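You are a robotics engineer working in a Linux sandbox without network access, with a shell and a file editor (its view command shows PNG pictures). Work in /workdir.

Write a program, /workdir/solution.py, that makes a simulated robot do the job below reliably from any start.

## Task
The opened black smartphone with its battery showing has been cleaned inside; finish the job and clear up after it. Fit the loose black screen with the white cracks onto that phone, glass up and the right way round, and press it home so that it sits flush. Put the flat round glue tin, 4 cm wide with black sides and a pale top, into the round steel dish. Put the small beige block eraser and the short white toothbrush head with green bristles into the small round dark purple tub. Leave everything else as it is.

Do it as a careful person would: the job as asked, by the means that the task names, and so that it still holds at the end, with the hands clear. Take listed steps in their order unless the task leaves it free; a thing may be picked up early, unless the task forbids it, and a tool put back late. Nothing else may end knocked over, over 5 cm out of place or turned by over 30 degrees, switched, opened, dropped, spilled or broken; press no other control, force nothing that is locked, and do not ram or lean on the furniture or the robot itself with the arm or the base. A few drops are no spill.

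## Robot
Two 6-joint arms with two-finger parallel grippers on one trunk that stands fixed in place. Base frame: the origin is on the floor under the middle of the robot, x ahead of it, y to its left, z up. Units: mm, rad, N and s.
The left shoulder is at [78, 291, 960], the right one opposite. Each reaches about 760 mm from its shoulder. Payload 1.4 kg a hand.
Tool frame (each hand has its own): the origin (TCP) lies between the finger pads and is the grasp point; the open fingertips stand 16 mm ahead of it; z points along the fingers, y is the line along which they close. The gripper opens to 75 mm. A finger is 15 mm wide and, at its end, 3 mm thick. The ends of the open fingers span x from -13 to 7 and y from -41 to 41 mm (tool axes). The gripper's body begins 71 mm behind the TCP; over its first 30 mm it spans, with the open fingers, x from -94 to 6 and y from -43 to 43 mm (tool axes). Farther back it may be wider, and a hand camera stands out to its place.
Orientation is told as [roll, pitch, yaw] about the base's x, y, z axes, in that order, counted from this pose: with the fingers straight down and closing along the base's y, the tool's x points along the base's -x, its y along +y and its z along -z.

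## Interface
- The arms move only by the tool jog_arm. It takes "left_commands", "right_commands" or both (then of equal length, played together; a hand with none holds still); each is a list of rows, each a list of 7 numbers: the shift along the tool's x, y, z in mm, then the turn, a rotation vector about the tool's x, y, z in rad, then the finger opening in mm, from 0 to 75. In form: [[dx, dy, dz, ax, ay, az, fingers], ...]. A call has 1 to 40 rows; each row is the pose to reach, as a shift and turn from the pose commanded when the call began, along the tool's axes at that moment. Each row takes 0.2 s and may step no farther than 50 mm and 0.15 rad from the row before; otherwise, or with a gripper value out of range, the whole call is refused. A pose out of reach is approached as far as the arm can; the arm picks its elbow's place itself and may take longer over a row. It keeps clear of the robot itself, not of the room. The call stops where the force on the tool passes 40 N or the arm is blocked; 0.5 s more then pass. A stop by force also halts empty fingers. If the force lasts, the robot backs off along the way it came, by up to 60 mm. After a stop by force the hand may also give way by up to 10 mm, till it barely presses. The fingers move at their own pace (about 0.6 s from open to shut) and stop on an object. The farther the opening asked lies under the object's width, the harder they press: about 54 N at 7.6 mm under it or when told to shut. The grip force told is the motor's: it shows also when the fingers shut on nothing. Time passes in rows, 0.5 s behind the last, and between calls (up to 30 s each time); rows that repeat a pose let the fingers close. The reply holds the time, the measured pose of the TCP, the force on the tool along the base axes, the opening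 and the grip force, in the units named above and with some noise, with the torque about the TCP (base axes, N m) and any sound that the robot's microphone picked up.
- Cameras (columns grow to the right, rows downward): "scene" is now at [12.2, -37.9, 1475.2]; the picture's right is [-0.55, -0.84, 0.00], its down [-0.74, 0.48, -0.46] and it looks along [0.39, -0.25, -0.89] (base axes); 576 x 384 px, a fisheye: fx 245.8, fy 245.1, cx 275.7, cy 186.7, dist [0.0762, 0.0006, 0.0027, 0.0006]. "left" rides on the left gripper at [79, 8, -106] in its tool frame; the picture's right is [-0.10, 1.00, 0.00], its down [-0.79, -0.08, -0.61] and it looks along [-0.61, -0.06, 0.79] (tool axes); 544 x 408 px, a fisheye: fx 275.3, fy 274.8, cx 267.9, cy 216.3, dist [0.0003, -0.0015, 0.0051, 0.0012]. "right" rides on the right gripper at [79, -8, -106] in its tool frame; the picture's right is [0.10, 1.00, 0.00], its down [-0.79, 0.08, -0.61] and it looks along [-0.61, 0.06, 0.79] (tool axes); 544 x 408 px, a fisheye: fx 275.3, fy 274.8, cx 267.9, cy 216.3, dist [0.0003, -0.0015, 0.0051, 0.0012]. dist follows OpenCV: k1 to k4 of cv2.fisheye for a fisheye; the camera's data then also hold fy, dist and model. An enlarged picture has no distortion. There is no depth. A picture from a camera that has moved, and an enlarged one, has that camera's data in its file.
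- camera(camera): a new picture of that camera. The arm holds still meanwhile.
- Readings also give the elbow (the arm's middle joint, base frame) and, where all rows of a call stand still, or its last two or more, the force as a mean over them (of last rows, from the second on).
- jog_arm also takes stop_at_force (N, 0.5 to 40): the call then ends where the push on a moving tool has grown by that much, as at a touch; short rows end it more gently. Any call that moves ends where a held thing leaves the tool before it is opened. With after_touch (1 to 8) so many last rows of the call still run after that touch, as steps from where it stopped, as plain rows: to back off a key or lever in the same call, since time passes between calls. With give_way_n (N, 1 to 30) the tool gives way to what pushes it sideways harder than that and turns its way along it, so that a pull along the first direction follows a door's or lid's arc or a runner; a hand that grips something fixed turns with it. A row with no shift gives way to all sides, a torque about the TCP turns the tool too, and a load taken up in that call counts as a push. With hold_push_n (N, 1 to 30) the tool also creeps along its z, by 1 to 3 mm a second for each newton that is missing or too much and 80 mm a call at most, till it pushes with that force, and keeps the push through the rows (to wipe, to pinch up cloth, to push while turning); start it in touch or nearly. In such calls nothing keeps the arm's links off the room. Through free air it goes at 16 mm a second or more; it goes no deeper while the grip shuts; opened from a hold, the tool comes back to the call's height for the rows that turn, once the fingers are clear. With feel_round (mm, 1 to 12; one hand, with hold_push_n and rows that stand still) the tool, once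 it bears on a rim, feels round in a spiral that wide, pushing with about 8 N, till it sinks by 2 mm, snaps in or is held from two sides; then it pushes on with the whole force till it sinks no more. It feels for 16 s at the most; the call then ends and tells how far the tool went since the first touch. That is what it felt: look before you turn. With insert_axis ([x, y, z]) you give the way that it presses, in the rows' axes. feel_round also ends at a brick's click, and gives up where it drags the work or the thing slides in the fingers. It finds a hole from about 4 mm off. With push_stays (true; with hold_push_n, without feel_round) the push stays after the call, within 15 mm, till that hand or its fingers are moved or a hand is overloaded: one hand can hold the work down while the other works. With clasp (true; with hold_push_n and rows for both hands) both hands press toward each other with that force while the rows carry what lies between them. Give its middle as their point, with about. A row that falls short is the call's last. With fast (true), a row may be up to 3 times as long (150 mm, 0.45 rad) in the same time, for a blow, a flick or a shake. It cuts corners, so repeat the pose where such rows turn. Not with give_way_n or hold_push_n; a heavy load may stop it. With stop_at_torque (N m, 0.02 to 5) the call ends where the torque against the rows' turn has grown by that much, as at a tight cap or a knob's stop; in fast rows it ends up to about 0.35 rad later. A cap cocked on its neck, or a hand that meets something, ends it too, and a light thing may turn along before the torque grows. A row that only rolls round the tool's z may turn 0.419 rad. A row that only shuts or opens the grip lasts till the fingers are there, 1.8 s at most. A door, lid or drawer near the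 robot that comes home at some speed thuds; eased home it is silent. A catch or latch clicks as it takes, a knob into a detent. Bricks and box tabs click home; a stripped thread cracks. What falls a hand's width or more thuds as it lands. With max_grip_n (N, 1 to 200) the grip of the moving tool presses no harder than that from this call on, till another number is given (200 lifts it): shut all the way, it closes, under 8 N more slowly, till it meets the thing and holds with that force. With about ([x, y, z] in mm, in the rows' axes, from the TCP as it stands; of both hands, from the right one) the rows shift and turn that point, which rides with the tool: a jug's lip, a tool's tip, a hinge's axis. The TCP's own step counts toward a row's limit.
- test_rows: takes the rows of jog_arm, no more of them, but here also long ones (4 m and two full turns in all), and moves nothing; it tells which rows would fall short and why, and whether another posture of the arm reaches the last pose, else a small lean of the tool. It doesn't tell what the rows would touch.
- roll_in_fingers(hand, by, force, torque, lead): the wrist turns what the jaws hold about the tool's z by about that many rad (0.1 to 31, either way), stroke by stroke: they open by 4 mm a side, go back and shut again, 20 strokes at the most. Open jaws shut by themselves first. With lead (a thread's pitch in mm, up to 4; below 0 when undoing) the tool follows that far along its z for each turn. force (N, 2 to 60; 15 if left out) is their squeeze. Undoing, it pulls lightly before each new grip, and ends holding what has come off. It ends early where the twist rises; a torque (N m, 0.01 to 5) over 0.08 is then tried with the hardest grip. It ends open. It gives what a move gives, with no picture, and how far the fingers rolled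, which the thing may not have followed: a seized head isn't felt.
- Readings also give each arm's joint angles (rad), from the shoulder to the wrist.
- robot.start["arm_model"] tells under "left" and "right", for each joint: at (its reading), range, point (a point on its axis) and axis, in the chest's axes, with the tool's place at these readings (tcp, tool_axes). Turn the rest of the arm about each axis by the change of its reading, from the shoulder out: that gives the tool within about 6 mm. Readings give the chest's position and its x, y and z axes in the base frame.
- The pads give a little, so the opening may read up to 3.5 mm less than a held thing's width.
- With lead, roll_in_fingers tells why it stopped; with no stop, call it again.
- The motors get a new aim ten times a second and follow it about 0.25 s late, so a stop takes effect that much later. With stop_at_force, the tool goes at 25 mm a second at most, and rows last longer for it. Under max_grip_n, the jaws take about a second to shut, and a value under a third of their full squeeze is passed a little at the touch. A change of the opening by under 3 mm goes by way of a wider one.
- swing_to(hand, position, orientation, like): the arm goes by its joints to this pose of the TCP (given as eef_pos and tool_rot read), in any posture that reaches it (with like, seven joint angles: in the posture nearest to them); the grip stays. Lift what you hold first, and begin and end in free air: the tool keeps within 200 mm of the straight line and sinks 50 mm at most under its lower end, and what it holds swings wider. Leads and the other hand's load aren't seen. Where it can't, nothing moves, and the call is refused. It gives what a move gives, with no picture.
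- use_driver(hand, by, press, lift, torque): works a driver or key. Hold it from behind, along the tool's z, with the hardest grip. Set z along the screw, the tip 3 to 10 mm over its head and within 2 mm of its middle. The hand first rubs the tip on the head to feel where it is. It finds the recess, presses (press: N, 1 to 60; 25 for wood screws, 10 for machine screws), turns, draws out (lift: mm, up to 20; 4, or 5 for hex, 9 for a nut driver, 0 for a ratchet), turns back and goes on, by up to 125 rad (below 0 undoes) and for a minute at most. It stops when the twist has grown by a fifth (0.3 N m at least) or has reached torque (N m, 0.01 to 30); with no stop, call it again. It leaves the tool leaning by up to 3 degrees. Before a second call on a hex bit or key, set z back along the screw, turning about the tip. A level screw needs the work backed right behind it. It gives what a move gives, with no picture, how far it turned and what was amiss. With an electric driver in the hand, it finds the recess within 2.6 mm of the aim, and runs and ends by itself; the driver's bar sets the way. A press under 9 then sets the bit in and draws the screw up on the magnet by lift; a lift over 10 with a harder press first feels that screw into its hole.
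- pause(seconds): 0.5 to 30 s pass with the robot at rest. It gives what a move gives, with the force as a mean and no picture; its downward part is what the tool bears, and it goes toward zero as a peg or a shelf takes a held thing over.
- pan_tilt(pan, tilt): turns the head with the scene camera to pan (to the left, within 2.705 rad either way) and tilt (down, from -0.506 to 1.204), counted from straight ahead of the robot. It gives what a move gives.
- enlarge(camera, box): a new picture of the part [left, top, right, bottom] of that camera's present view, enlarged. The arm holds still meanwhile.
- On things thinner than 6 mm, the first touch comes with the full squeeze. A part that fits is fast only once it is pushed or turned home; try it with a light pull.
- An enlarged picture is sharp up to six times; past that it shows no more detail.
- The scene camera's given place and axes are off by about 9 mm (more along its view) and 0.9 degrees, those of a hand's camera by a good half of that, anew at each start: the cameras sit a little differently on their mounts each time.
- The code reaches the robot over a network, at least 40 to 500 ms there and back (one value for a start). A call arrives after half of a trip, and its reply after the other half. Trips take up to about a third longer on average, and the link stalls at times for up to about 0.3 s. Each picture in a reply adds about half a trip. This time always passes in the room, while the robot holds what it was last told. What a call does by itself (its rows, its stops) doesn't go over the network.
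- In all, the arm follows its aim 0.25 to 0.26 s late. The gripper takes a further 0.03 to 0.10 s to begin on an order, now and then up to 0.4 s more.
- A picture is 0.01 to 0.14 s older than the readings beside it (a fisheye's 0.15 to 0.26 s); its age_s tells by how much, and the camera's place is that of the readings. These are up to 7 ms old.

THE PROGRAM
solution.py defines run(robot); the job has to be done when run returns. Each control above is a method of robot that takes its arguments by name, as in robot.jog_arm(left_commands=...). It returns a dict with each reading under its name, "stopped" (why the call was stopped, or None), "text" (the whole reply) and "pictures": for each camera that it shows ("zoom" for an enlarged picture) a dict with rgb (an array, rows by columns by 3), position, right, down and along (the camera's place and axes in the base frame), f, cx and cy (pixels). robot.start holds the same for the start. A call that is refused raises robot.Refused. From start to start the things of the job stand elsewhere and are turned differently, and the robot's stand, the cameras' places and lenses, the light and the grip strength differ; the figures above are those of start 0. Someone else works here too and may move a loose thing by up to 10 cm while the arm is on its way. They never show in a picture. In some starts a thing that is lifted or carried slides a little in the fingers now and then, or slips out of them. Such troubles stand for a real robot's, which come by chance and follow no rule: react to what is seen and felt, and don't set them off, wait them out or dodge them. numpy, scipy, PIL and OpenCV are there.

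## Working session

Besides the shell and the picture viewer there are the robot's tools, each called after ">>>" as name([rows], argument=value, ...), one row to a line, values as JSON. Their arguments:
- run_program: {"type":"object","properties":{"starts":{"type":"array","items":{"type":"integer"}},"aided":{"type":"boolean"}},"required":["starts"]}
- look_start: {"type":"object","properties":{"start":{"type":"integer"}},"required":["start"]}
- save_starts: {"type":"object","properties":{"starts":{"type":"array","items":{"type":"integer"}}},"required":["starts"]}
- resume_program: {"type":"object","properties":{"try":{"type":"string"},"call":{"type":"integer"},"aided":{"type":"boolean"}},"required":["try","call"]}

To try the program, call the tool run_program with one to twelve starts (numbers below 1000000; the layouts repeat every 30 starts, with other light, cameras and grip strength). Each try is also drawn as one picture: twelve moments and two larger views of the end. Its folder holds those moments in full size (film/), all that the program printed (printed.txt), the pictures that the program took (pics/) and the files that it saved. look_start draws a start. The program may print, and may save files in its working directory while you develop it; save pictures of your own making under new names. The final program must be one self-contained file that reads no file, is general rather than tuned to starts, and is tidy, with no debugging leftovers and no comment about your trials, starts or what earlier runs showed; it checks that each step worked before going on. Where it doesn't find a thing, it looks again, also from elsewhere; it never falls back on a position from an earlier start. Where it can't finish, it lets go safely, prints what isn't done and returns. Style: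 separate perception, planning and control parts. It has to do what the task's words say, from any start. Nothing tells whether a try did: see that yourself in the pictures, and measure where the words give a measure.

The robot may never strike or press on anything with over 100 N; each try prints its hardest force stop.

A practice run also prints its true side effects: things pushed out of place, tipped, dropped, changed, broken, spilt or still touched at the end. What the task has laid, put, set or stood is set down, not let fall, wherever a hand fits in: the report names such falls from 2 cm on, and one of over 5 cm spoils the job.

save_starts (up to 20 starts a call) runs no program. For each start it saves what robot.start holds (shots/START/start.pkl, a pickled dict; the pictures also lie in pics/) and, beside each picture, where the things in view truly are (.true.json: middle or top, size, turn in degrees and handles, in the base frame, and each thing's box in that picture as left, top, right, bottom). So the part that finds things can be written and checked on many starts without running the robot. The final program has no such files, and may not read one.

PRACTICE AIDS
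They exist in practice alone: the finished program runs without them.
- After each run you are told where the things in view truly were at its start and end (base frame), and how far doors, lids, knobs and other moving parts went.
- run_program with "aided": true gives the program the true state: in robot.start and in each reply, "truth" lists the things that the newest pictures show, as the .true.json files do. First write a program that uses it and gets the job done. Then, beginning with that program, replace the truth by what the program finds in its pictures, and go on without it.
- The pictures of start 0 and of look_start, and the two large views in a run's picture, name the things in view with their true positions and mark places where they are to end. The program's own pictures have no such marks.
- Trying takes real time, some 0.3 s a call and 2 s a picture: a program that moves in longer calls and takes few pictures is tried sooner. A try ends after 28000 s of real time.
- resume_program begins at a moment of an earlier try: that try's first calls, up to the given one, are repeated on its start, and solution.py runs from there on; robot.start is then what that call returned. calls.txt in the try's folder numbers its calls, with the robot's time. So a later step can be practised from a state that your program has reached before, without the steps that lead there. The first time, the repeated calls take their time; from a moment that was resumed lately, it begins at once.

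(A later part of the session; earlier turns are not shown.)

```bash
cd /workdir && cat parts/p5_arm.py parts/p6_plan.py
```

```text
# ======================================================================
# Planning: the arm's reach
# ======================================================================

def damped_step(jacobian, miss, damping):
    return np.linalg.solve(jacobian.T @ jacobian + damping * np.eye(6), jacobian.T @ miss)


class Arm:
    """Kinematics of one arm, from the model that the robot gives at the start."""

    SHOULDER, ELBOW = 1, 2

    def __init__(self, start, side):
        model = start["arm_model"][side]
        self.used = [i for i, (low, high) in enumerate(model["range"]) if high > low]
        chest = pose(Rotation.from_matrix(np.array(start["chest axes"]).T).as_matrix(), start["chest position"])
        self.at = np.array(model["at"])[self.used]
        self.limits = np.array(model["range"])[self.used]
        self.points = apply(chest, np.array(model["point"])[self.used])
        axes = np.array(model["axis"])[self.used] @ chest[:3, :3].T
        self.axes = axes / np.linalg.norm(axes, axis=1, keepdims=True)
        self.tool = chest @ pose(Rotation.from_matrix(np.array(model["tool_axes"]).T).as_matrix(), model["tcp"])

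    def adjusted(self, offsets, frame):
        """The arm with joints that read off by offsets, in a shifted frame; its elbow never stretches out."""
        arm = copy.copy(self)
        arm.at, arm.tool = self.at - offsets, frame @ self.tool
        arm.points, arm.axes = apply(frame, self.points), self.axes @ frame[:3, :3].T
        arm.limits = self.limits.copy()
        arm.limits[self.ELBOW, 0] = 0.42
        return arm

    def _chain(self, joints):
        rotation, shift, axes, points = np.eye(3), np.zeros(3), [], []
        for axis, point, angle in zip(self.axes, self.points, joints - self.at):
            axes.append(rotation @ axis)
            points.append(rotation @ point + shift)
            rotation = rotation @ turn(axis * angle)
            shift = points[-1] - rotation @ point
        return pose(rotation, shift) @ self.tool, np.array(axes), np.array(points)

    def forward(self, joints):
        return self._chain(joints)[0]

    def jacobian(self, joints, lever):
        """The tool's pose, and how it shifts and turns (times lever) with each joint."""
        frame, axes, points = self._chain(joints)
        return frame, np.vstack([np.cross(axes, frame[:3, 3] - points).T, lever * axes.T])

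    def solve(self, goal, seed=None, lever=200):
        """Joint angles for a tool pose, and how far they fall short of it in mm; a turn counts times lever."""
        if seed is None:
            away = goal[:3, 3] - self.points[0]
            seed = [np.arctan2(away[1], away[0]) * self.axes[0, 2], 0.7, 1.3, 1.0, np.pi / 2, 0.0]
        joints, short = np.array(seed, float), np.inf
        for _ in range(40):
            frame, jacobian = self.jacobian(joints, lever)
            miss = np.r_[goal[:3, 3] - frame[:3, 3], lever * turn_vector(goal[:3, :3] @ frame[:3, :3].T)]
            short, before = np.linalg.norm(miss), short
            if short < 0.005 or abs(before - short) < 1e-3 * short:
                break
            change = damped_step(jacobian, miss, 16)
            stuck = np.where(change < 0, joints <= self.limits[:, 0], joints >= self.limits[:, 1])
            if stuck.any():
                change = damped_step(jacobian * ~stuck, miss, 16)
            joints = np.clip(joints + change * 0.4 / max(np.abs(change).max(), 0.4), *self.limits.T)
        return joints, short

    def margins(self, goal):
        """How far each joint stays from its ends at a pose, in rad; below 0 if the pose is out of reach."""
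        joints, short = self.solve(goal)
        return np.minimum(joints - self.limits[:, 0], self.limits[:, 1] - joints) if short < 0.5 else np.full(6, -1.0)


class Calibration:
    """Learns from sightings of the tool how an arm's readings and the map are off."""

    MIDDLE = pose(None, (500, 0, MAT))
    SPREAD = np.array([0.012, 0.012, 0.006, 0.06, 0.04, 0.05, 18, 12, 8, 0.008, 0.015, 0.008])
    NOISE = np.array([1.3, 1.3, 1.0, 0.005, 0.005, 0.005])

    def __init__(self, nominal):
        self.nominal, self.fixes, self.errors = nominal, [], np.zeros(12)
        self.arm = self._arm(self.errors)

    def _arm(self, errors):
        return self.nominal.adjusted(errors[:6], self.MIDDLE @ step(errors[6:]) @ inverse(self.MIDDLE))

    def _misses(self, errors):
        arm, misses = self._arm(errors), [errors / self.SPREAD]
        for joints, tool in self.fixes:
            frame = arm.forward(joints)
            misses.append(np.r_[tool[:3, 3] - frame[:3, 3], turn_vector(tool[:3, :3] @ frame[:3, :3].T)] / self.NOISE)
        return np.concatenate(misses)

    def add(self, joints, tool):
        self.fixes.append((joints, tool))
        self.errors = least_squares(self._misses, self.errors, x_scale=self.SPREAD, loss="soft_l1", f_scale=2.5).x
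        self.arm = self._arm(self.errors)


# ======================================================================
# Planning: grips, releases and ways that keep clear of things
# ======================================================================

TOE, CAMERA = np.array([6.0, 0.0, 16.0]), np.array([79.0, 0.0, -106.0])


def grid(xs, ys, zs):
    return np.stack(np.meshgrid(xs, ys, zs), axis=-1).reshape(-1, 3)


def gripper_points(opening, margin=0.0):
    """Points on the fingers, with a margin at their backs, and on the gripper's body and camera, in the tool's axes."""
    depths = np.array([16, 13, 10, 6, 2, -3, -8, -13, -19, -26, -35, -45])
    back = np.interp(-depths, [-z for _, z in FINGER_BACK], [x for x, _ in FINGER_BACK]) - margin
    thick = np.interp(-depths, [-z for _, z in FINGER_SIDE], [y for y, _ in FINGER_SIDE])
    parts = [grid([-94, -45, 6], [-43, 0, 43], [-71]), grid([66, 92], [-22, 0, 22], [-93, -119]), grid([25, 45], [-15, 15], [-95])]
    for side, x, y in itertools.product((1, -1), (FINGER_FRONT, (back + FINGER_FRONT) / 2, back), (0, thick)):
        parts.append(np.stack(np.broadcast_arrays(x, side * (opening / 2 + y), depths), axis=1))
    return np.vstack(parts)


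class Obstacles:
    """What stands on the bench, as upright solids: a distance in the plan and a height for each."""

    def __init__(self, survey, without):
        self.solids = {}
        for name, frame in survey.things.items():
            if name != without:
                self.put(name, frame)
        self.tones = survey.tones
        clutter = self.tones.bench < 0.5
        if without in survey.things:
            clutter &= self._shape(without, survey.things[without])(self.tones.points) > 4
        clutter = cv2.morphologyEx(clutter.astype(np.uint8), cv2.MORPH_OPEN, np.ones((3, 3)))
        self.free = cv2.distanceTransform(1 - clutter, cv2.DIST_L2, 3) * self.tones.grain

    def put(self, name, frame):
        top = {"phone": 2, "screen": 1, "brush": 10, "eraser": 6, "dish": 4}.get(name, 1)
        self.solids[name] = self._shape(name, frame), frame[2, 3] + top

    @staticmethod
    def _shape(name, frame):
        def outside(points):
            x, y, _ = np.moveaxis(apply(inverse(frame), points), -1, 0)
            if name in ("phone", "screen"):
                return box_distance(x, y, *PHONE_SIZE)
            if name == "brush":
                return np.minimum(box_distance(x, y, BRUSH_LENGTH, BRUSH_NECK), box_distance(x - 18, y, 30, 14))
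            middle, half = {"tin": (0, TIN_WIDTH / 2), "eraser": (0, 15), "tub": (TUB_RADIUS, 3),
                            "dish": (DISH_RADIUS - 5, 6)}[name]
            return np.abs(np.hypot(x, y) - middle) - half
        return outside

    @staticmethod
    def _gap(beside, above):
        return np.hypot(np.maximum(beside, 0), np.maximum(above, 0)) + np.minimum(np.maximum(beside, above), 0)

    def clearance(self, points):
        """The least distance of points from the known things; the last axis but one lists the points."""
        gaps = [self._gap(shape(points), points[..., 2] - top).min(axis=-1) for shape, top in self.solids.values()]
        return np.min(gaps, axis=0) if gaps else np.full(points.shape[:-2], 50.0)

    def clutter_clearance(self, points):
        """The least distance of points from the small things that lie about, taken to be low."""
        u, v = self.tones.cells(points).T
        beside = map_coordinates(self.free, [v, u], order=1, mode="nearest")
        return float(self._gap(beside, points[:, 2] - MAT - 6).min())

    def lift(self, points, margin):
        """How far points have to be raised to pass over everything."""
        needs = [np.max((top + margin - points[:, 2])[shape(points) < 1.5 * margin], initial=0)
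                 for shape, top in self.solids.values()]
        return max([MAT + 8 + margin - points[:, 2].min(), 0] + needs)

    def way(self, start, goal, points, margin=9.0):
        """Poses that carry points, given in the tool's axes, low over the bench from start to goal."""
        count = int(distance(start, goal) / 12) + 2
        climb = max(goal[2, 3] - start[2, 3], 0)
        frames = [between(start, raised(goal, -climb), part) for part in np.linspace(0, 1, count)]
        needs = np.array([self.lift(apply(frame, points), margin) for frame in frames])
        needs[-1] = max(needs[-1], climb)
        steps = np.abs(np.subtract.outer(np.arange(count), np.arange(count)))
        return [raised(frame, lift) for frame, lift in zip(frames, np.max(needs - 8 * steps, axis=1))]


@dataclass
class Item:
    """A small thing to put away. Its places count from the pose that its finder gives."""

    name: str
    body: np.ndarray      # points on its surface
    width: float          # across the grip
    opening: float        # of the fingers on their way down
    depth: float          # of the fingertips below its pose
    holds: tuple          # where along its x it may be gripped
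    dip: float            # how far its far end is lowered to go into the holder
    span: float           # how far from its expected place a hand's camera seeks it
    noise: tuple          # the finder's error along it, across it and in height

    @property
    def holder(self):
        return HOLDERS[self.name]


def drum(width, height):
    return np.vstack([Outline.ellipse(width, width, 16).points - [0, 0, z] for z in (0, height)])


BRUSH_BODY = np.vstack([grid(np.linspace(-31, 3, 8), [-3.5, 3.5], [-3.5, 3.5]), grid([7, 19, 31], [-6, 6], [-3.5, 9])])
ITEMS = [
    Item("tin", drum(TIN_WIDTH, TIN_HEIGHT), width=TIN_WIDTH, opening=55, depth=8.5, holds=(0,), dip=0.0,
         span=55, noise=(0.8, 0.8, 0.4)),
    Item("eraser", drum(ERASER_WIDTH + 3, ERASER_HEIGHT), width=ERASER_WIDTH, opening=33, depth=5.0, holds=(-3.5,),
         dip=0.0, span=45, noise=(0.5, 0.5, 4.0)),
    Item("brush", BRUSH_BODY, width=BRUSH_NECK, opening=18, depth=3.5, holds=(-2, -7), dip=0.62,
         span=55, noise=(2.5, 0.5, 4.0)),
]
HOLDER_DEPTHS = {"dish": DISH_RIM - DISH_FLOOR, "tub": TUB_RIM - TUB_FLOOR}
SPARE_OPENING = 9.0


@dataclass
class Transfer:
    """How one arm takes an item and sets it into its holder; the poses count from those things' places."""

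    side: str
    place: np.ndarray
    deeper: float
    hold: float
    grip_yaw: float
    grip_tilt: float
    release: np.ndarray
    merit: float


def grip_pose(item, frame, hold, yaw, tilt):
    """The tool's pose for a grip; yaw counts from the item's own, and the tool leans with a slanted item."""
    _, aside, up = turn([0, 0, -yaw_of(frame) - yaw]) @ frame[:3, 2]
    rotation = pointing(yaw_of(frame) + yaw, tilt, np.arctan2(-aside, up))
    overhang = (item.opening - item.width) / 2 + 3
    return raised(pose(rotation, apply(frame, [hold, 0, -item.depth]) - rotation @ TOE), overhang * abs(aside))


def look_height(tilt):
    """How far above a grip the hand hovers so that its camera looks down steeply enough."""
    ahead, _, height = pointing(0, tilt) @ (CAMERA - TOE)
    return max(26.0, 0.72 * abs(ahead) - height)


def outward(arm, frame):
    """The heading from an arm's shoulder to a pose."""
    away = frame[:3, 3] - arm.points[0]
    return float(np.arctan2(away[1], away[0]))


def reach_merit(arm, goal):
    """Rates a pose and the way up from it by the joints' margins; a nearly straight arm moves unsteadily."""
    margins = np.minimum(arm.margins(goal), arm.margins(raised(goal, 60)) + 0.05)
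    if margins.min() < 0.07:
        return -np.inf
    return min(margins.min(), 0.25) / 0.25 - (max(0.36 - margins[Arm.ELBOW], 0) / 0.16) ** 2


def best_grip(arm, item, frame, tilt, obstacles):
    """(merit, hold, yaw) of the best grip at a tilt."""
    ahead = outward(arm, frame) - yaw_of(frame)
    yaws = (0, np.pi) if item.dip else ahead + np.linspace(-1.2, 1.2, 13)
    fingers, options = gripper_points(item.opening, 8.0), []
    for hold, yaw in itertools.product(item.holds, yaws):
        goal = grip_pose(item, frame, hold, yaw, tilt)
        points = apply(goal, fingers)
        clear = obstacles.clearance(points)
        sight_lines = np.linspace(apply(raised(goal, look_height(tilt)), CAMERA), apply(frame, item.body[item.body[:, 2] >= 0]), 14)[:-2]
        merit = (min(clear, 12) / 6 + min(obstacles.clutter_clearance(points), 5) / 5 - 0.6 * abs(wrap(yaw - ahead))
                 - 0.8 * (1 - np.cos(yaw + yaw_of(frame))) - 4 * abs(goal[2, 1])
                 + min(obstacles.clearance(sight_lines.reshape(-1, 3)), 10) / 3)
        options.append((merit - (max(6 - clear, 0) / 2.5) ** 2 if clear > -3 else -np.inf, hold, yaw))
    reachable = [(merit + reach_merit(arm, grip_pose(item, frame, hold, yaw, tilt)), hold, yaw)
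                 for merit, hold, yaw in sorted(options, reverse=True)[:6] if merit > -np.inf]
    return max(reachable, default=(-np.inf, 0, 0))


def best_release(arm, item, in_tool, holder, obstacles):
    """(merit, tool pose) of the best way to set down an item that has the pose in_tool in the tool's axes."""
    held, tilt = apply(in_tool, item.body), np.arctan2(-in_tool[0, 2], -in_tool[2, 2])
    points = np.vstack([gripper_points(item.width + SPARE_OPENING), held])
    span = 22 if item.holder == "dish" else 12
    best = (-np.inf, None)
    for turned, change in itertools.product((0, -0.4, 0.4), (0, 0.12) if item.dip else (0, 0.15, -0.15, 0.3, -0.3, 0.45)):
        yaw = outward(arm, holder) + turned
        rotation = pointing(yaw, tilt - item.dip + change)
        floor = holder[2, 3] - HOLDER_DEPTHS[item.holder] - (held @ rotation.T)[:, 2].min()
        offsets = grid(np.linspace(-span, span, 13), [0], [1.0, 4.0, 8.0, 12.0])
        middle = rotation @ (held.max(axis=0) + held.min(axis=0)) / 2
        places = np.r_[(holder[:3, 3] - middle)[:2], floor] + offsets @ turn([0, 0, yaw]).T
        clear = obstacles.clearance(places[:, None] + points @ rotation.T)
        wanted = -15 if item.holder == "dish" else 0
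        merits = np.minimum(clear, 6) / 2 - offsets[:, 2] / 10 - np.abs(offsets[:, 0] - wanted) / 40
        choice = np.argmax(merits)
        merit = merits[choice] - 5 * change ** 2 - abs(turned) - 4 * max(item.dip - tilt - 0.15, 0)
        if clear[choice] > 0.5 and merit + 1 > best[0]:
            goal = pose(rotation, places[choice])
            best = max(best, (merit + reach_merit(arm, goal), goal), key=lambda option: option[0])
    return best


def plan_transfer(arms, item, survey, obstacles, failed):
    """The best way to put an item away with either arm, or None.

    Ways like those that failed at the same place count less, and the fingers go deeper after them.
    """
    frame, holder = survey.things[item.name], survey.things[item.holder]
    failed, plans = [plan for plan in failed if apart(plan.place, frame) < 10], []
    for (side, arm), tilt in itertools.product(arms.items(), (0.2, 0.35, 0.5, 0.6, 0.7, 0.78)):
        merit, hold, yaw = best_grip(arm, item, frame, tilt, obstacles)
        if merit > -np.inf:
            more, release = best_release(arm, item, inverse(grip_pose(item, frame, hold, yaw, tilt)) @ frame, holder, obstacles)
            if more > -np.inf:
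                merit += more - tilt - sum(plan.side == side and abs(plan.grip_tilt - tilt) < 0.05 for plan in failed)
                plans.append(Transfer(side, frame, min(len(failed), 2), hold, yaw, tilt, inverse(holder) @ release, merit))
    return max(plans, key=lambda plan: plan.merit, default=None)


def over(frame, height, along=0.0, tilt=0.0):
    """The tool's pose with its fingertips at a height over a phone or screen, closing across it."""
    rotation = pointing(0, tilt)
    return frame @ pose(rotation, np.array([along, 0, height]) - rotation @ [6 * np.sign(tilt), 0, 16])


def plan_fitting(arms, screen, phone):
    """(side, end, tilt) for taking the screen to the phone; end turns their poses to the gripper's heading."""
    plans = []
    for tilt in (0.0, 0.2, 0.4):
        for (side, arm), yaw in itertools.product(arms.items(), (0, np.pi)):
            end = level(0, 0, 0, yaw)
            merit = min(reach_merit(arm, over(frame @ end, 0, tilt=tilt)) for frame in (screen, phone))
            if merit > -np.inf:
                ease = min(arm.margins(over(phone @ end, 0, tilt=tilt)).min(), 1)
                plans.append((merit + 0.1 * ease - 3 * tilt, (side, end, tilt)))
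    return max(plans, key=lambda plan: plan[0], default=(0, None))[1]


def resting(screen, phone):
    """The pose in which the screen lies at its place in the plan: on the mat, on the phone, or leaning on it."""
    flat = laid_flat(screen, 0)
    points = grid(np.linspace(-75, 75, 51), np.linspace(-33, 33, 34), [0])
    floor = np.where(box_distance(*apply(inverse(phone) @ flat, points).T[:2], *PHONE_SIZE) < 0, PHONE_TOP + 2, SCREEN_TOP)
    ahead, aside, height = linprog([0, 0, 1], -(points + [0, 0, 1]), -floor, bounds=(None, None)).x
    return flat @ pose(turn([aside, -ahead, 0]), (0, 0, height))


def lookouts(arm):
    """Poses high over the bench from which a hand's camera sees much of it."""
    side = np.sign(arm.points[0, 1])
    places = [pose(None, (x, side * y, MAT + 170)) for x, y in ((400, 140), (340, 40), (430, 250))]
    return [pose(pointing(0.6 * outward(arm, place)), place[:3, 3]) for place in places]
```

```bash
cd /workdir && cat parts/p7_hand.py
```

```text
# ======================================================================
# Control: one hand
# ======================================================================

OPEN = 75.0


class Halted(Exception):
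    """A step ended early, because something was in the way, had moved or was lost."""


# Pictures that make no sense can also end a step, by way of the fits.
TROUBLE = (Halted, ValueError, cv2.error)


class Hand:
    """Moves one hand in the map's frame, making up for its joints' friction and its readings' errors."""

    SLACK = np.array([3.0, 12.0, 2.0, 1.0, 3.0, 5.0]) / 1000
    PARKED = np.array([0.0, -0.35, 1.40, 1.35, np.pi / 2, 0.0])

    def __init__(self, robot, side):
        self.robot, self.side = robot, side
        self.nominal = Arm(robot.start, side)
        self.calibration = Calibration(self.nominal)
        self.reply = robot.start
        self.opening = OPEN
        self.snaps = 0
        self.command, self.aim_known = self.joints(), True
        self.sag = np.zeros(6)
        self.shift, self.twist = np.zeros(3), np.eye(3)
        self.mount = inverse(self.reading()) @ View(robot.start["pictures"][side]).pose

    @property
    def arm(self):
        return self.calibration.arm

    def reading(self):
        rotation = Rotation.from_euler("xyz", self.reply[self.side + "_tool_rot"]).as_matrix() @ DOWN
        return pose(rotation, self.reply[self.side + "_eef_pos"])

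    def joints(self):
        return self.nominal.solve(self.reading(), np.array(self.reply[self.side + "_joint angles"])[self.nominal.used])[0]

    def width(self):
        return self.reply[self.side + "_width"]

    def pose(self):
        """Where the tool is: the calibrated arm's pose, plus what the last sighting nearby added to that."""
        modelled = self.arm.forward(self.joints())
        return pose(self.twist @ modelled[:3, :3], modelled[:3, 3] + self.shift)

    def as_modelled(self, goal):
        return pose(self.twist.T @ goal[:3, :3], goal[:3, 3] - self.shift)

    def is_at(self, tool):
        """Takes note of where the tool has been seen to be."""
        self.calibration.add(self.joints(), tool)
        modelled = self.arm.forward(self.joints())
        self.shift, self.twist = tool[:3, 3] - modelled[:3, 3], tool[:3, :3] @ modelled[:3, :3].T

    def leave_place(self):
        """Drops the part of the correction that holds only near the last sighting."""
        self.shift, self.twist = np.zeros(3), np.eye(3)

    def _call(self, control, **arguments):
        try:
            reply = control(**arguments)
        except self.robot.Refused as refusal:
            raise Halted(f"the robot refused: {refusal}") from refusal
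        self.snaps += any("heard" in line and "snap" in line for line in reply["text"].splitlines())
        return reply

    def _play(self, commands, **options):
        """Sends joint commands as rows, one for each."""
        for first in range(0, len(commands), 40):
            part = commands[first:first + 40]
            origin = inverse(self.nominal.forward(self.command))
            frames = [origin @ self.nominal.forward(joints) for joints in part]
            rows = [[*map(float, f[:3, 3]), *map(float, turn_vector(f[:3, :3])), float(self.opening)] for f in frames]
            self.reply = self._call(self.robot.jog_arm, **{self.side + "_commands": rows}, **options)
            self.command = part[-1]
            TRACE(self)  #dbg
            if self.reply["stopped"]:
                self.command, self.aim_known = self.joints() + self.sag, False
                raise Halted(str(self.reply["stopped"]))

    def _follow(self, path, learn=0.3, rest=3):
        """Runs along joint angles, leading each joint by its slack in the way that it turns, and lets them come to rest."""
        start = self.joints()
        way, commands = np.zeros(6), []
        for before, joints in zip([start] + path, path):
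            way = np.clip(way + (joints - before) / 0.003, -1, 1)
            commands.append(np.clip(joints + self.sag + way * self.SLACK, *self.nominal.limits.T))
        self._play(self._in_rows(commands) + commands[-1:] * rest)
        self.sag += learn * np.clip(path[-1] - self.joints(), -0.01, 0.01)

    def _in_rows(self, commands):
        """Fills in commands so that no row steps too far."""
        rows = []
        for before, after in zip([self.command] + commands, commands):
            gap = inverse(self.nominal.forward(before)) @ self.nominal.forward(after)
            count = 1 + int(max(np.linalg.norm(gap[:3, 3]) / 42, np.linalg.norm(turn_vector(gap[:3, :3])) / 0.125,
                                np.abs(after - before).max() / 0.1))
            rows += [before + (after - before) * (i + 1) / count for i in range(count)]
        return rows

    @staticmethod
    def _eased(count):
        return (1 - np.cos(np.pi * np.arange(1, count + 1) / count)) / 2

    def move(self, *goals, pace=25.0, learn=0.3, strict=True):
        """Goes straight from pose to pose, at about pace mm a row; unless strict, the tool may lean to get there."""
        frames = [self.as_modelled(goal) for goal in (self.pose(), *goals)]
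        marks = np.cumsum([0] + [distance(a, b) + 1e-6 for a, b in zip(frames, frames[1:])])
        path, joints = [], self.joints()
        for mark in marks[-1] * self._eased(int(marks[-1] / pace) + 2):
            leg = min(np.searchsorted(marks, mark), len(goals)) - 1
            part = (mark - marks[leg]) / (marks[leg + 1] - marks[leg])
            joints, short = self.arm.solve(between(frames[leg], frames[leg + 1], part), joints, 200 if strict else 20)
            if strict and short > 15:
                raise Halted("out of reach")
            path.append(joints)
        self._follow(path, learn)

    def rise(self, height, pace=8.0):
        self.move(raised(self.pose(), height), pace=pace, learn=0, strict=False)

    def miss(self, goal):
        """How far the tool is from a pose, as a shift and turn in the goal's axes."""
        gap = inverse(goal) @ self.pose()
        return np.r_[gap[:3, 3], turn_vector(gap[:3, :3])]

    def nudge(self, goal, learn=0.2, rows=1):
        """One small step towards a pose; the shoulder, which moves in jerks, is left still where that will do."""
        joints, goal = self.joints(), self.as_modelled(goal)
        frame, jacobian = self.arm.jacobian(joints, 60)
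        miss = np.r_[goal[:3, 3] - frame[:3, 3], 60 * turn_vector(goal[:3, :3] @ frame[:3, :3].T)]
        change = damped_step(jacobian, miss, 1)
        if abs(change[Arm.SHOULDER]) < 0.008:
            jacobian[:, Arm.SHOULDER] = 0
            change = damped_step(jacobian, miss, 100)
        self._follow([joints + change * (i + 1) / rows for i in range(rows)], learn, rest=2)

    def settle(self, goal, within=1.0, pace=25.0, tries=8):
        """Goes to a pose and corrects till the readings agree with it, within so many mm along each axis."""
        free_sag = self.sag.copy()
        if np.linalg.norm(self.miss(goal) * [1, 1, 1, 150, 150, 150]) > 7:
            self.move(goal, pace=pace)
        for tried in range(tries):
            miss = np.abs(self.miss(goal))
            if np.all(miss[:3] < within) and np.all(miss[3:] < np.mean(within) / 60):
                return
            if tried > 1 and np.linalg.norm(miss[:3]) > 3.5: SAY('slow settle', tried, miss[:3])  #dbg
            if tried > 1 and np.linalg.norm(miss[:3]) > 7:
                self.sag = free_sag
                raise Halted("something is in the way")
            self.nudge(goal)

    def swing(self, *postures):
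        """Goes by the joints through postures, in free air."""
        path, start = [], self.joints()
        for posture in postures:
            count = int(np.abs(posture - start).max() / 0.06) + 2
            path += [start + (posture - start) * part for part in self._eased(count)]
            start = posture
        self._follow(path)

    def fingers(self, opening, force=None, rows=3):
        self.opening = opening
        self._play([self.command] * rows, **({} if force is None else {"max_grip_n": force}))

    def holding(self):
        """Whether the fingers have stopped on something."""
        return self.width() > self.opening + 2.5

    def still_holding(self):
        """The same, once the fingers have had time to close on what may be left between them."""
        self.fingers(self.opening, rows=5)
        return self.holding()

    def let_go(self):
        self.fingers(min(self.width() + SPARE_OPENING, OPEN), rows=4)

    def park(self):
        """Draws the hand up and back to its shoulder, then turns the arm straight ahead."""
        self.swing(np.r_[self.joints()[0], self.PARKED[1:]], self.PARKED)
        self.leave_place()
        if not self.aim_known:
            goal = self.nominal.forward(self.PARKED)
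            self.reply = self._call(self.robot.swing_to, hand=self.side, position=goal[:3, 3].tolist(),
                                    orientation=Rotation.from_matrix(goal[:3, :3] @ DOWN).as_euler("xyz").tolist())
            self.command, self.aim_known, self.sag = self.PARKED, True, np.zeros(6)

    def withdraw(self):
        """Lets go, rises straight out of the work and parks; where the way is blocked, it rises higher first."""
        for clear in (85, 130, 180):
            try:
                if self.holding():
                    self.let_go()
                height = MAT + clear - self.pose()[2, 3]
                if height > 0:
                    self.rise(height, pace=12)
                return self.park()
            except Halted as reason:
                print("The way back is blocked:", reason)

    def reach_out(self, goal):
        """Leaves the parked posture for a pose above the bench."""
        joints = self.arm.solve(goal)[0]
        self.swing(np.r_[joints[0], self.PARKED[1:]], joints)

    def picture(self, held=()):
        """A picture without the gripper and the thing whose points, in the tool's axes, are given."""
        return self._placed(self._call(self.robot.camera, camera=self.side)["pictures"][self.side], held)

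    def located_picture(self, bench_map):
        """A picture from which the hand also learns where it truly is."""
        view = self.picture()
        camera = bench_map.locate(view, rough=not self.calibration.fixes)
        if camera is not None:
            self.is_at(camera @ inverse(self.mount))
            view.pose = camera
            SAY('  cal', self.side, np.degrees(self.calibration.errors[:6]), self.calibration.errors[6:9], 'left', self.shift)  #dbg
        return view

    def enlarged(self, wide, points):
        """An enlarged picture of the part of a wide view that shows some points."""
        reply = self._call(self.robot.enlarge, camera=self.side, box=box_round(wide, points, 12))
        view = self._placed(reply["pictures"]["zoom"], ())
        view.pose = wide.pose
        return view

    def _placed(self, picture, held):
        view = View(picture)
        view.pose = self.pose() @ self.mount
        blank_gripper(view, self.mount, self.width())
        if len(held):
            blank(view, apply(inverse(self.mount), held), 1)
        return view

    def get_ready(self):
        """Draws back from wherever it starts, parks, and finds its camera's place."""
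        drawn_back = self.pose()
        drawn_back[0, 3] = min(drawn_back[0, 3], 200)
        try:
            self.move(drawn_back)
        except Halted as reason:
            print("Could not draw back:", reason)
        self.withdraw()
        self.find_mount()

    def find_mount(self):
        """Finds where the camera sits on the hand from the outline of its fingers."""
        sightings = []
        for opening in (36.0, OPEN):
            self.fingers(opening, rows=4)
            view = View(self._call(self.robot.enlarge, camera=self.side, box=[150, 130, 390, 370])["pictures"]["zoom"])
            view.pose = self.mount
            sightings.append((view, finger_outline(opening)))
        tool, share = fit_outline(sightings, np.eye(4), [5, 5, 5, 0.007, 0.007, 0.007], (14, 8, 4, 2, 1), brightness)
        self.mount = inverse(tool) @ self.mount
        KEEP('fing', self.side, sightings, share)  #dbg
        SAY('calib', round(share, 2), self.mount[:3, 3])  #dbg


def box_round(wide, points, margin):
    """The square part of a view that shows some points."""
    pixels = wide.project(points)
    height, width = wide.usable.shape
    half = min(np.ptp(pixels, axis=0).max() / 2 + margin, height / 2)
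    u, v = np.clip((pixels.min(axis=0) + pixels.max(axis=0)) / 2, half, [width - half, height - half])
    return [int(u - half), int(v - half), int(u + half), int(v + half)]
```

```bash
cd /workdir && cat parts/p8_job.py; cat parts/x_debug.py x_drop.py dev.py
```

```text
# ======================================================================
# Control: the job
# ======================================================================

class Head:
    """Takes sharp overview pictures of the bench; its camera's pose sets the map's frame."""

    SPOTS = [(x, y, MAT) for x in (400, 620) for y in (-200, 0, 200)]

    def __init__(self, robot):
        self.robot = robot
        robot.pan_tilt(pan=0.0, tilt=1.0)
        self.wide = View(robot.camera(camera="scene")["pictures"]["scene"])
        self.boxes = [box_round(self.wide, [spot], 50) for spot in self.SPOTS]
        self.levelled = False

    def survey(self):
        views = [View(self.robot.enlarge(camera="scene", box=box)["pictures"]["zoom"]) for box in self.boxes]
        for view in views:
            view.pose = self.wide.pose
        if not self.levelled:
            self.level(views)
        KEEP('tiles', views)  #dbg
        survey = Survey(views)
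        SURVEY(survey)  #dbg
        return survey

    def level(self, views):
        """Sets the camera's height and lean right by the phone, whose size is known and which lies flat."""
        phone = find_slabs(views, Survey.CENTRE, Survey.HALF, 12).get("phone")
        if phone is not None:
            self.wide.pose = laid_flat(phone, PHONE_TOP) @ inverse(phone) @ self.wide.pose
        for view in views:
            view.pose = self.wide.pose
        self.levelled = True


class Stowing:
    """One try at putting a small thing into its holder."""

    def __init__(self, hand, item, plan, survey, obstacles):
        self.hand, self.item, self.plan, self.survey, self.obstacles = hand, item, plan, survey, obstacles
        self.held, self.taken_at = None, None

    def run(self):
        self.take()
        try:
            self.put()
        except TROUBLE:
            if self.hand.still_holding():
                self.put_back()
            raise

    def grip(self, frame, height=0.0):
        return raised(grip_pose(self.item, frame, self.plan.hold, self.plan.grip_yaw, self.plan.grip_tilt), height)

    def see_from_above(self):
        """The thing's pose, from a hand's picture and the survey's together."""
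        item, mapped = self.item, self.survey.things[self.item.name]
        view = self.hand.located_picture(self.survey.map)
        seen = find(item.name, [view], mapped[:3, 3], item.span)
        KEEP('sight', item.name, view, self.hand.pose(), mapped, seen, (), self.hand.mount)  #dbg
        if seen is None:
            raise Halted(f"the {item.name} is not where it was")
        frame, mismatch = triangulate(seen, view.pose[:3, 3], mapped, self.survey.eyes[item.name], item.noise)
        SAY('sight', item.name, 'd', frame[:3, 3] - mapped[:3, 3], 'mis', round(mismatch, 1))  #dbg
        if mismatch > 8:
            raise Halted(f"the {item.name} has moved")
        return frame

    def see_closely(self, frame):
        """The thing's pose once more, from just over it."""
        item, view = self.item, self.hand.picture()
        seen = find(item.name, [view], frame[:3, 3], item.span, frame[2, 3])
        KEEP('close', item.name, view, self.hand.pose(), frame, seen)  #dbg
        SAY('close: not seen' if seen is None else 'close %s' % (seen[:3, 3] - frame[:3, 3]).round(1))  #dbg
        seen = frame if seen is None else slid(seen, view.pose[:3, 3], frame[2, 3])
        if apart(seen, frame) > 10 or bare(view, seen, 4) > 0.7:
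            raise Halted(f"the {item.name} has moved")
        return seen

    def see_holder(self):
        name = self.item.holder
        mapped, view = self.survey.things[name], self.hand.picture(self.held)
        seen = find(name, [view], mapped[:3, 3], 65) if name == "tub" else None
        KEEP('holder', name, view, self.hand.pose(), mapped, seen)  #dbg
        SAY('holder', name, None if seen is None else seen[:3, 3] - mapped[:3, 3])  #dbg
        if seen is not None and apart(seen, mapped) < 10:
            return between(mapped, seen, 0.5)
        if bare(view, mapped, RADII[name] - 6) > 0.25:
            raise Halted(f"the {name} has moved")
        return mapped

    def take(self):
        hand, item = self.hand, self.item
        hand.opening = item.opening
        hover = look_height(self.plan.grip_tilt)
        hand.reach_out(self.grip(self.survey.things[item.name], hover + 44))
        frame = self.see_from_above()
        hand.move(self.grip(frame, hover), pace=12)
        frame = self.see_closely(frame)
        hand.settle(self.grip(frame, item.depth + 5), 1.5, pace=8)
        hand.move(self.grip(frame, -self.plan.deeper), pace=5, learn=0)
        hand.settle(self.grip(frame, -self.plan.deeper), 1.2, tries=4)
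        KEEP('grasp', item.name, hand.picture(), hand.pose(), frame)  #dbg
        SAY('at grip', hand.miss(self.grip(frame))[:3], 'toe', apply(hand.pose(), TOE), TR(hand, item.name))  #dbg
        hand.fingers(0, force=20, rows=6)
        SAY('width', hand.width(), TR(hand, item.name))  #dbg
        if not -4.5 < hand.width() - item.width < 8:
            hand.fingers(item.opening)
            raise Halted(f"the fingers missed the {item.name}")
        self.taken_at = hand.pose()
        self.held = apply(inverse(hand.pose()) @ frame, item.body)
        self.held[:, 1] -= self.held[:, 1].mean()
        hand.leave_place()

    def carry(self, goal):
        """Carries the thing low over the bench to a pose, or to just above it."""
        points = np.vstack([gripper_points(self.item.width), self.held])
        self.hand.move(*self.obstacles.way(self.hand.pose(), goal, points), pace=18)
        self.check_hold()

    def check_hold(self):
        if not self.hand.holding():
            raise Halted(f"the {self.item.name} has slipped out")

    def put(self):
        hand, item = self.hand, self.item
        holder = self.survey.things[item.holder]
        height = holder[2, 3] + 8 - apply(holder @ self.plan.release, self.held)[:, 2].min()
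        self.carry(raised(holder @ self.plan.release, height))
        SAY('carried', apply(hand.pose(), self.held).mean(0), TR(hand, item.name))  #dbg
        release = self.see_holder() @ self.plan.release
        hand.settle(raised(release, height - 3), 1.5, pace=8, tries=3)
        self.check_hold()
        hand.move(release, pace=6, learn=0)
        hand.settle(release, 2.5, tries=2)
        KEEP('release', item.name, hand.picture(), hand.pose(), self.held)  #dbg
        SAY('lowered', hand.miss(release)[:3], apply(hand.pose(), self.held).mean(0), 'low', apply(hand.pose(), self.held)[:, 2].min(), TR(hand, item.name, item.holder))  #dbg
        hand.let_go()
        SAY('let go', TR(hand, item.name, item.holder))  #dbg

    def put_back(self):
        self.carry(self.taken_at)
        self.hand.move(raised(self.taken_at, 2), pace=5, learn=0)


class Fitting:
    """One try at laying the screen on the phone and pressing it home."""

    # How far the screen's and the phone's poses may be off at a look.
    LOOSE = [5, 5, 4, 0.03, 0.012, 0.05], [4, 4, 3, 0.008, 0.008, 0.03]
    LIFTED = [4, 1.5, 2, 0.03, 0.06, 0.02], [3, 3, 2, 0.005, 0.005, 0.02]
    CARRIED = [0.4, 0.4, 1.5, 0.01, 0.02, 0.005], [4, 4, 2, 0.005, 0.005, 0.02]
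    HOVERING = [0.3, 0.3, 0.7, 0.005, 0.01, 0.004], [1.5, 1.2, 0.7, 0.002, 0.002, 0.006]

    NARROW = 64.0

    def __init__(self, hand, end, tilt, bench_map, screen, phone):
        self.hand, self.tilt, self.map = hand, tilt, bench_map
        self.screen, self.phone = screen @ end, phone @ end
        self.held, self.taken_at = None, None
        self.snaps_before = hand.snaps

    def run(self):
        self.approach()
        if apart(self.screen, self.phone) < 2.5:
            self.press()
        if not self.home():
            self.take()
            try:
                self.lay()
            except TROUBLE:
                if self.hand.still_holding():
                    self.put_back()
                raise
            self.press()

    def home(self):
        return self.hand.snaps > self.snaps_before

    def over(self, frame, height, along=0.0):
        return over(frame, height, along, self.tilt)

    def offset(self):
        """The screen's place and yaw as counted from the phone."""
        gap = inverse(self.phone) @ self.screen
        return np.r_[gap[:3, 3], yaw_of(gap)]

    def see(self, spreads, reaches, wide=None):
        """Looks at the screen and the phone; tells for each what share of its edge was found."""
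        hand = self.hand
        if self.held is not None:
            if not hand.holding():
                raise Halted("the screen has slipped out")
            self.screen = hand.pose() @ self.held
        wide = wide or hand.picture()
        views = [wide, hand.enlarged(wide, corners(self.screen, (185, 75)))]
        frames, shares = fit_pair(views, [self.screen, self.phone], spreads, reaches)
        KEEP('see', views, hand.pose(), [self.screen, self.phone], frames, shares, self.held, spreads, reaches)  #dbg
        SAY('see', np.round(100 * np.array(shares)).astype(int), 'ds', six(inverse(self.screen) @ frames[0]), 'dp', six(inverse(self.phone) @ frames[1])[[0, 1, 2, 5]], 'rel', six(inverse(frames[1]) @ frames[0]))  #dbg
        self.screen, self.phone = (new if share > 0.4 else old for old, new, share in zip((self.screen, self.phone), frames, shares))
        if self.held is not None:
            self.held = inverse(hand.pose()) @ self.screen
        return shares

    def approach(self):
        hand = self.hand
        hand.opening = self.NARROW
        hand.reach_out(self.over(self.screen, 60, 20))
        wide = hand.located_picture(self.map)
        screen_share, phone_share = self.see(self.LOOSE, (6, 3, 1.5, 1), wide)
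        if max(screen_share, phone_share * (apart(self.screen, self.phone) < 5)) < 0.4:
            raise Halted("the screen is not where it was")

    def line_up(self):
        hand = self.hand
        hand.opening = self.NARROW
        for _ in range(3):
            hand.settle(self.over(self.screen, 6.5), 1.0, pace=10)
            if max(self.see(self.LOOSE, (5, 3, 1.5, 1))) < 0.4:
                raise Halted("the screen is not where it was")
            miss = np.abs(hand.miss(self.over(self.screen, 6.5)))
            if miss[1] < 1.2 and miss[3:].max() < 0.015:
                break

    def take(self):
        """Spreads the fingertips just over the glass, so that they find even a narrow gap at its edge, and grips it."""
        hand = self.hand
        self.line_up()
        hand.nudge(self.over(self.screen, 3.2), 0, 2)
        hand.settle(self.over(self.screen, 0.8), (2.0, 1.2, 0.8), tries=3)
        SAY('on glass', hand.miss(self.over(self.screen, 0))[:3])  #dbg
        hand.fingers(OPEN)
        self.see(self.LIFTED, (4, 2, 1))
        for height in (-2.3, -4.5, -5.8):
            hand.nudge(self.over(self.screen, height), 0, 2)
        self.close_on_edges()
        self.taken_at = hand.pose()
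        self.held = inverse(hand.pose()) @ self.screen
        self.held[1:3, 3] = 0, np.clip(self.held[2, 3], 12, 15)
        hand.rise(max(PHONE_TOP + 15 - self.screen[2, 3], 12), pace=4)

    def close_on_edges(self):
        """Shuts the fingers; where they catch the phone under the screen as well, they try again a little higher."""
        hand = self.hand
        for _ in range(5):
            SAY('closing at', hand.miss(self.over(self.screen, 0))[:3], TR(hand, 'phone', 'screen'))  #dbg
            hand.fingers(55, force=20, rows=6)
            SAY('width', hand.width())  #dbg
            if hand.width() < 66:
                break
            if hand.width() < 70.4:
                return
            depth = hand.miss(self.over(self.screen, 0))[2]
            hand.fingers(OPEN)
            hand.settle(self.over(self.screen, max(0.8 - depth, -2.0)), (1.5, 1.0, 0.4), tries=4)
        raise Halted("the fingers missed the screen")

    def above(self, height, along=0.0):
        """The tool's pose that holds the screen's top face at a height over the phone."""
        return self.phone @ pose(None, (along, 0, height)) @ inverse(self.held)

    def lay(self):
        """Shows the camera the screen's near end, then the phone's, and lines the two up just over the rim."""
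        hand = self.hand
        self.see(self.LIFTED, (5, 3, 2, 1))
        hand.move(self.above(16, -8), pace=10)
        self.see((self.LIFTED[0], self.HOVERING[1]), (5, 3, 2, 1))
        SAY('held', six(pose(DOWN) @ self.held), TR(hand, 'phone', 'screen'))  #dbg
        hand.move(self.above(12, 12), pace=6)
        if self.see(self.CARRIED, (9, 5, 2, 1))[1] < 0.5:
            raise Halted("the phone is not where it was")
        for _ in range(6):
            hand.settle(self.above(5.8, 0.4), (0.6, 0.6, 1.2), pace=4, tries=5)
            self.see(self.HOVERING, (3, 1.5, 1))
            along, across, height, yaw = self.offset()
            if abs(along - 0.3) < 0.9 and abs(across) < 0.9 and height < 7.5 and abs(yaw) < 0.012:
                break
        SAY('down', TR(hand, 'phone', 'screen'))  #dbg
        hand.let_go()
        self.held = None
        hand.rise(10, pace=4)
        SAY('laid', TR(hand, 'phone', 'screen'))  #dbg

    def put_back(self):
        self.hand.move(raised(self.taken_at, 19), pace=10)
        self.hand.move(raised(self.taken_at, 3), pace=4, learn=0)

    def press(self):
        """Presses the glass till it snaps in; the soft arm turns each mm of aim beyond it into about a newton."""
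        hand = self.hand
        hand.fingers(30.0)
        hand.move(self.over(self.phone, 10), pace=8)
        for depth in (7, 14):
            hand.move(self.over(self.phone, -depth), pace=3, learn=0)
            SAY('pressed', hand.snaps, hand.miss(self.over(self.phone, 2))[:3], hand.reply[hand.side + '_ft_force'], TR(hand, 'phone', 'screen'))  #dbg
            if self.home():
                break
        hand.rise(12, pace=6)


class Job:
    """Runs the steps, looks at the outcome of each, and tries again where it is not as wanted."""

    TRIES = 6

    def __init__(self, robot):
        self.robot, self.head, self.survey = robot, None, None
        self.hands = {side: Hand(robot, side) for side in ("left", "right")}
        self.undone = {"screen": "the screen is not pressed home on the phone"}
        self.undone.update({item.name: f"the {item.name} is not in the {item.holder}" for item in ITEMS})

    def run(self):
        self.get_ready()
        if self.fit_screen():
            del self.undone["screen"]
        for item in ITEMS * 2:
            if item.name in self.undone and self.stow(item):
                del self.undone[item.name]

    def get_ready(self):
        """Clears the view, maps the bench, and lets each hand find its place on that map."""
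        for hand in self.hands.values():
            hand.get_ready()
        self.head = Head(self.robot)
        self.survey = self.head.survey()
        for hand in self.hands.values():
            self.look_out(hand, lambda view: bool(hand.calibration.fixes))

    def arms(self):
        return {side: hand.arm for side, hand in self.hands.items() if hand.calibration.fixes}

    def look_out(self, hand, enough):
        """Takes pictures from high over the bench till one of them is enough."""
        try:
            for number, place in enumerate(lookouts(hand.arm)):
                (hand.move if number else hand.reach_out)(place)
                if enough(hand.located_picture(self.survey.map)):
                    break
        except TROUBLE as reason:
            print("Could not look from there:", reason)
        hand.withdraw()

    def seek(self, settled):
        """Looks again with the head, then with each hand, till settled() holds; tells whether it does."""
        def enough(view):
            self.survey.add([view])
            SURVEY(self.survey)  #dbg
            return settled()

        if not settled():
            self.survey = self.head.survey()
        for side in self.arms():
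            if not settled():
                self.look_out(self.hands[side], enough)
        return settled()

    def attempt(self, action):
        """Runs one try of a step, clears the view of the bench and surveys the outcome."""
        try:
            action.run()
        except TROUBLE as reason:
            print("Starting over:", reason)
            SAY('HALTED', reason)  #dbg
        action.hand.withdraw()
        self.survey = self.head.survey()

    def screen_and_phone(self, last_phone):
        """Their poses, or None; a phone that the screen has come to cover is where it was last seen."""
        screen, phone = (self.survey.things.get(name) for name in ("screen", "phone"))
        if (screen is None or phone is None) and last_phone is not None:
            phone = last_phone if phone is None else phone
            screen = find_screen_on(self.survey.newest, phone)
        return None if screen is None or phone is None else (resting(screen, phone), phone)

    def fit_screen(self):
        phone = None
        for _ in range(self.TRIES):
            if not self.seek(lambda: self.screen_and_phone(phone) is not None):
                return False
            screen, phone = self.screen_and_phone(phone)
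            plan = plan_fitting(self.arms(), screen, phone)
            SAY('PLAN screen', plan and (plan[0], plan[2]), six(screen), six(phone))  #dbg
            if plan is None:
                return False
            side, end, tilt = plan
            fitting = Fitting(self.hands[side], end, tilt, self.survey.map, screen, phone)
            self.attempt(fitting)
            if fitting.home():
                return True
            phone = laid_flat(fitting.phone @ end, PHONE_TOP)
        return False

    def stow(self, item):
        failed = []
        for tries_left in range(self.TRIES, -1, -1):
            if not self.seek(lambda: item.name in self.survey.stowed or self.survey.lies_outside(item.name)):
                return False
            if item.name in self.survey.stowed:
                return True
            obstacles = Obstacles(self.survey, item.name)
            plan = plan_transfer(self.arms(), item, self.survey, obstacles, failed) if tries_left else None
            SAY('PLAN', item.name, plan and (plan.side, round(plan.grip_yaw, 2), plan.grip_tilt, plan.deeper))  #dbg
            if plan is None:
                return False
            self.attempt(Stowing(self.hands[plan.side], item, plan, self.survey, obstacles))
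            failed.append(plan)


def run(robot):
    job = Job(robot)
    try:
        job.run()
    except TROUBLE as reason:
        print("Giving up:", reason)
        for hand in job.hands.values():
            hand.withdraw()
    print("Not done: " + "; ".join(job.undone.values()) if job.undone else "The job is done.")


import pickle
np.set_printoptions(precision=2,suppress=True,linewidth=200)
LOG=[];JOINTS=[]
def _plain(a):
    if isinstance(a,View): return {'_view':{k:(v.copy() if hasattr(v,'copy') else v) for k,v in a.__dict__.items()}}
    if isinstance(a,(list,tuple)): return [_plain(x) for x in a]
    if isinstance(a,dict): return {k:_plain(x) for k,x in a.items()}
    if isinstance(a,np.ndarray): return a.copy()
    if isinstance(a,(str,int,float,bool,type(None),np.generic)): return a
    return None
def KEEP(*a):
    LOG.append(_plain(a))
def TRACE(h):
    r=h.reply
    JOINTS.append((h.side,h.command.copy(),h.joints(),h.sag.copy(),r[h.side+'_ft_force'],np.array(r[h.side+'_joint angles'])[h.nominal.used],h.reading(),h.nominal.forward(h.command),r[h.side+'_wrist_torque']))
    extra=[l for l in r['text'].split('\n') if not l.startswith(('clock','left_','right_','chest','head pan')) and 'joints allow' not in l]
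    if extra or r['stopped']: SAY('!!',r['clock'],r['stopped'],extra)
def DUMP():
    pickle.dump((LOG,JOINTS),open('log.pkl','wb'))
def six(T): return np.r_[T[:3,3],np.degrees(turn_vector(T[:3,:3]))]
def truth(r,*names):
    return [(t['name'][-6:],t.get('centre'),t.get('yaw'),t.get('tilt'),t.get('foot_top_z')) for t in r.get('truth',[]) if t['name'] in names]

NAMES={'phone':'cracked phone','screen':'cracked screen','tin':'UV glue tin','eraser':'rubber eraser','brush':'toothbrush head','tub':'screw tub','dish':'steel parts dish'}
LINES=[];MARK=[0]
def SAY(*a):
    LINES.append(' '.join(str(np.round(x,1)) if isinstance(x,np.ndarray) else str(x) for x in a))
def TR(h,*names):
    r=h.reply
    if 'truth' not in r: return ''
    t1=[]
    if not all(any(x['name']==NAMES[n] for x in r['truth']) for n in names): t1=h.robot.camera(camera='scene').get('truth',[])
    t={x['name']:x for x in list(h.reply.get('truth',[]))+list(t1)}
    return ' '.join('%s=%s'%(n,(t[NAMES[n]].get('centre'),t[NAMES[n]].get('yaw'),t[NAMES[n]].get('tilt'),t[NAMES[n]].get('foot_top_z')) if NAMES[n] in t else None) for n in names).replace('.0','')
def SURVEY(s):
    SAY('SURVEY',*['%s %s'%(n,np.round(np.r_[F[:3,3],np.degrees(yaw_of(F))]).astype(int)) for n,F in s.things.items()])
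    SAY('  scores',*[('%s %.2f'%(k[1],k[3]) if k[0]=='find' else 'slab %s %.2f/%.2f'%tuple(k[1:])) for k in LOG[MARK[0]:] if k[0] in('find','slab')]);MARK[0]=len(LOG)
_run=run
def run(robot):
    try: _run(robot)
    finally:
        DUMP();open('say.txt','w').write('\n'.join(LINES)+'\n')

_carry=Stowing.carry;_dropped=set()
DROP=('tin','eraser','brush')
def _carry2(self,goal):
    n=self.item.name
    if n not in DROP or n in _dropped: return _carry(self,goal)
    _dropped.add(n)
    rng=np.random.default_rng(int(abs(self.hand.robot.start['left_eef_pos'][0]*1000+self.hand.robot.start['right_eef_pos'][1]*77))+len(n))
    way=self.obstacles.way(self.hand.pose(),goal,np.vstack([gripper_points(self.item.width),self.held]))
    k=max(2,int(len(way)*rng.uniform(0.2,0.85)))
    self.hand.move(*way[:k],pace=18)
    SAY('DROP',n,apply(self.hand.pose(),self.held).mean(0))
    self.hand.fingers(self.item.width+9,rows=4)
    self.hand.fingers(0,rows=4)
    SAY('LANDED',TR(self.hand,n))
    raise Halted('dropped '+n)
Stowing.carry=_carry2
import glob,pickle,sys,time
KEPT=[]
def KEEP(*a): KEPT.append(a)
def SAY(*a): print(*a)
for _f in sorted(glob.glob('/workdir/parts/p[0-9]*.py')): exec(compile(open(_f).read(),_f,'exec'))
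from mont import mont
np.set_printoptions(precision=3,suppress=True,linewidth=200)
rpy=lambda r:Rotation.from_euler('xyz',r).as_matrix()@DOWN
tool=lambda r,h:pose(rpy(r[h+'_tool_rot']),r[h+'_eef_pos'])
six=lambda T:np.r_[T[:3,3],np.degrees(turn_vector(T[:3,:3]))]
def draw(view,pts,im=None,col=(0,0,255),k=1):
    if im is None: im=cv2.resize(view.rgb[...,::-1].copy(),None,fx=k,fy=k,interpolation=cv2.INTER_CUBIC)
    for u,v in view.project(pts):
        if abs(u)<5000 and abs(v)<5000: cv2.circle(im,(int(((u+.5)*k-.5)*16),int(((v+.5)*k-.5)*16)),10,col,-1,cv2.LINE_AA,4)
    return im
def calib(log,h):
    vs=[]
    for hh,r,z in log['fing']:
        if hh==h:
            v=View(z);v.pose=vs[0][0].pose if vs else inverse(tool(r,h))@v.pose
            if r[h+'_width']>30: vs.append((v,finger_outline(r[h+'_width'])))
    F,sh=fit_outline(vs,np.eye(4),np.array([5,5,5,.007,.007,.007]),(12,7,3,1.5,.8),brightness)
    return inverse(F)@vs[0][0].pose,sh
def box_outline(frame,eye,L,W,H,c):
    o=Outline.rectangle(L,W,c);e=apply(inverse(frame),eye)
    o.points[np.sum((e-o.points)*o.outward,1)>0,2]=-H
    return o
def _back(a):
    if isinstance(a,dict) and '_view' in a:
        v=View.__new__(View);v.__dict__.update(a['_view']);return v
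    if isinstance(a,list): return [_back(x) for x in a]
    if isinstance(a,dict): return {k:_back(x) for k,x in a.items()}
    return a
def getlog(run):
    L,J=pickle.load(open((glob.glob('/workdir/runs/%s/log.pkl'%run)+glob.glob('/workdir/runs/%s*/log.pkl'%run))[0],'rb'));return _back(L),J
def bgr(v,g=1.0):
    a=np.clip(v.rgb,0,255)[...,::-1]
    return (255*(a/255.)**g).astype(np.uint8)
```

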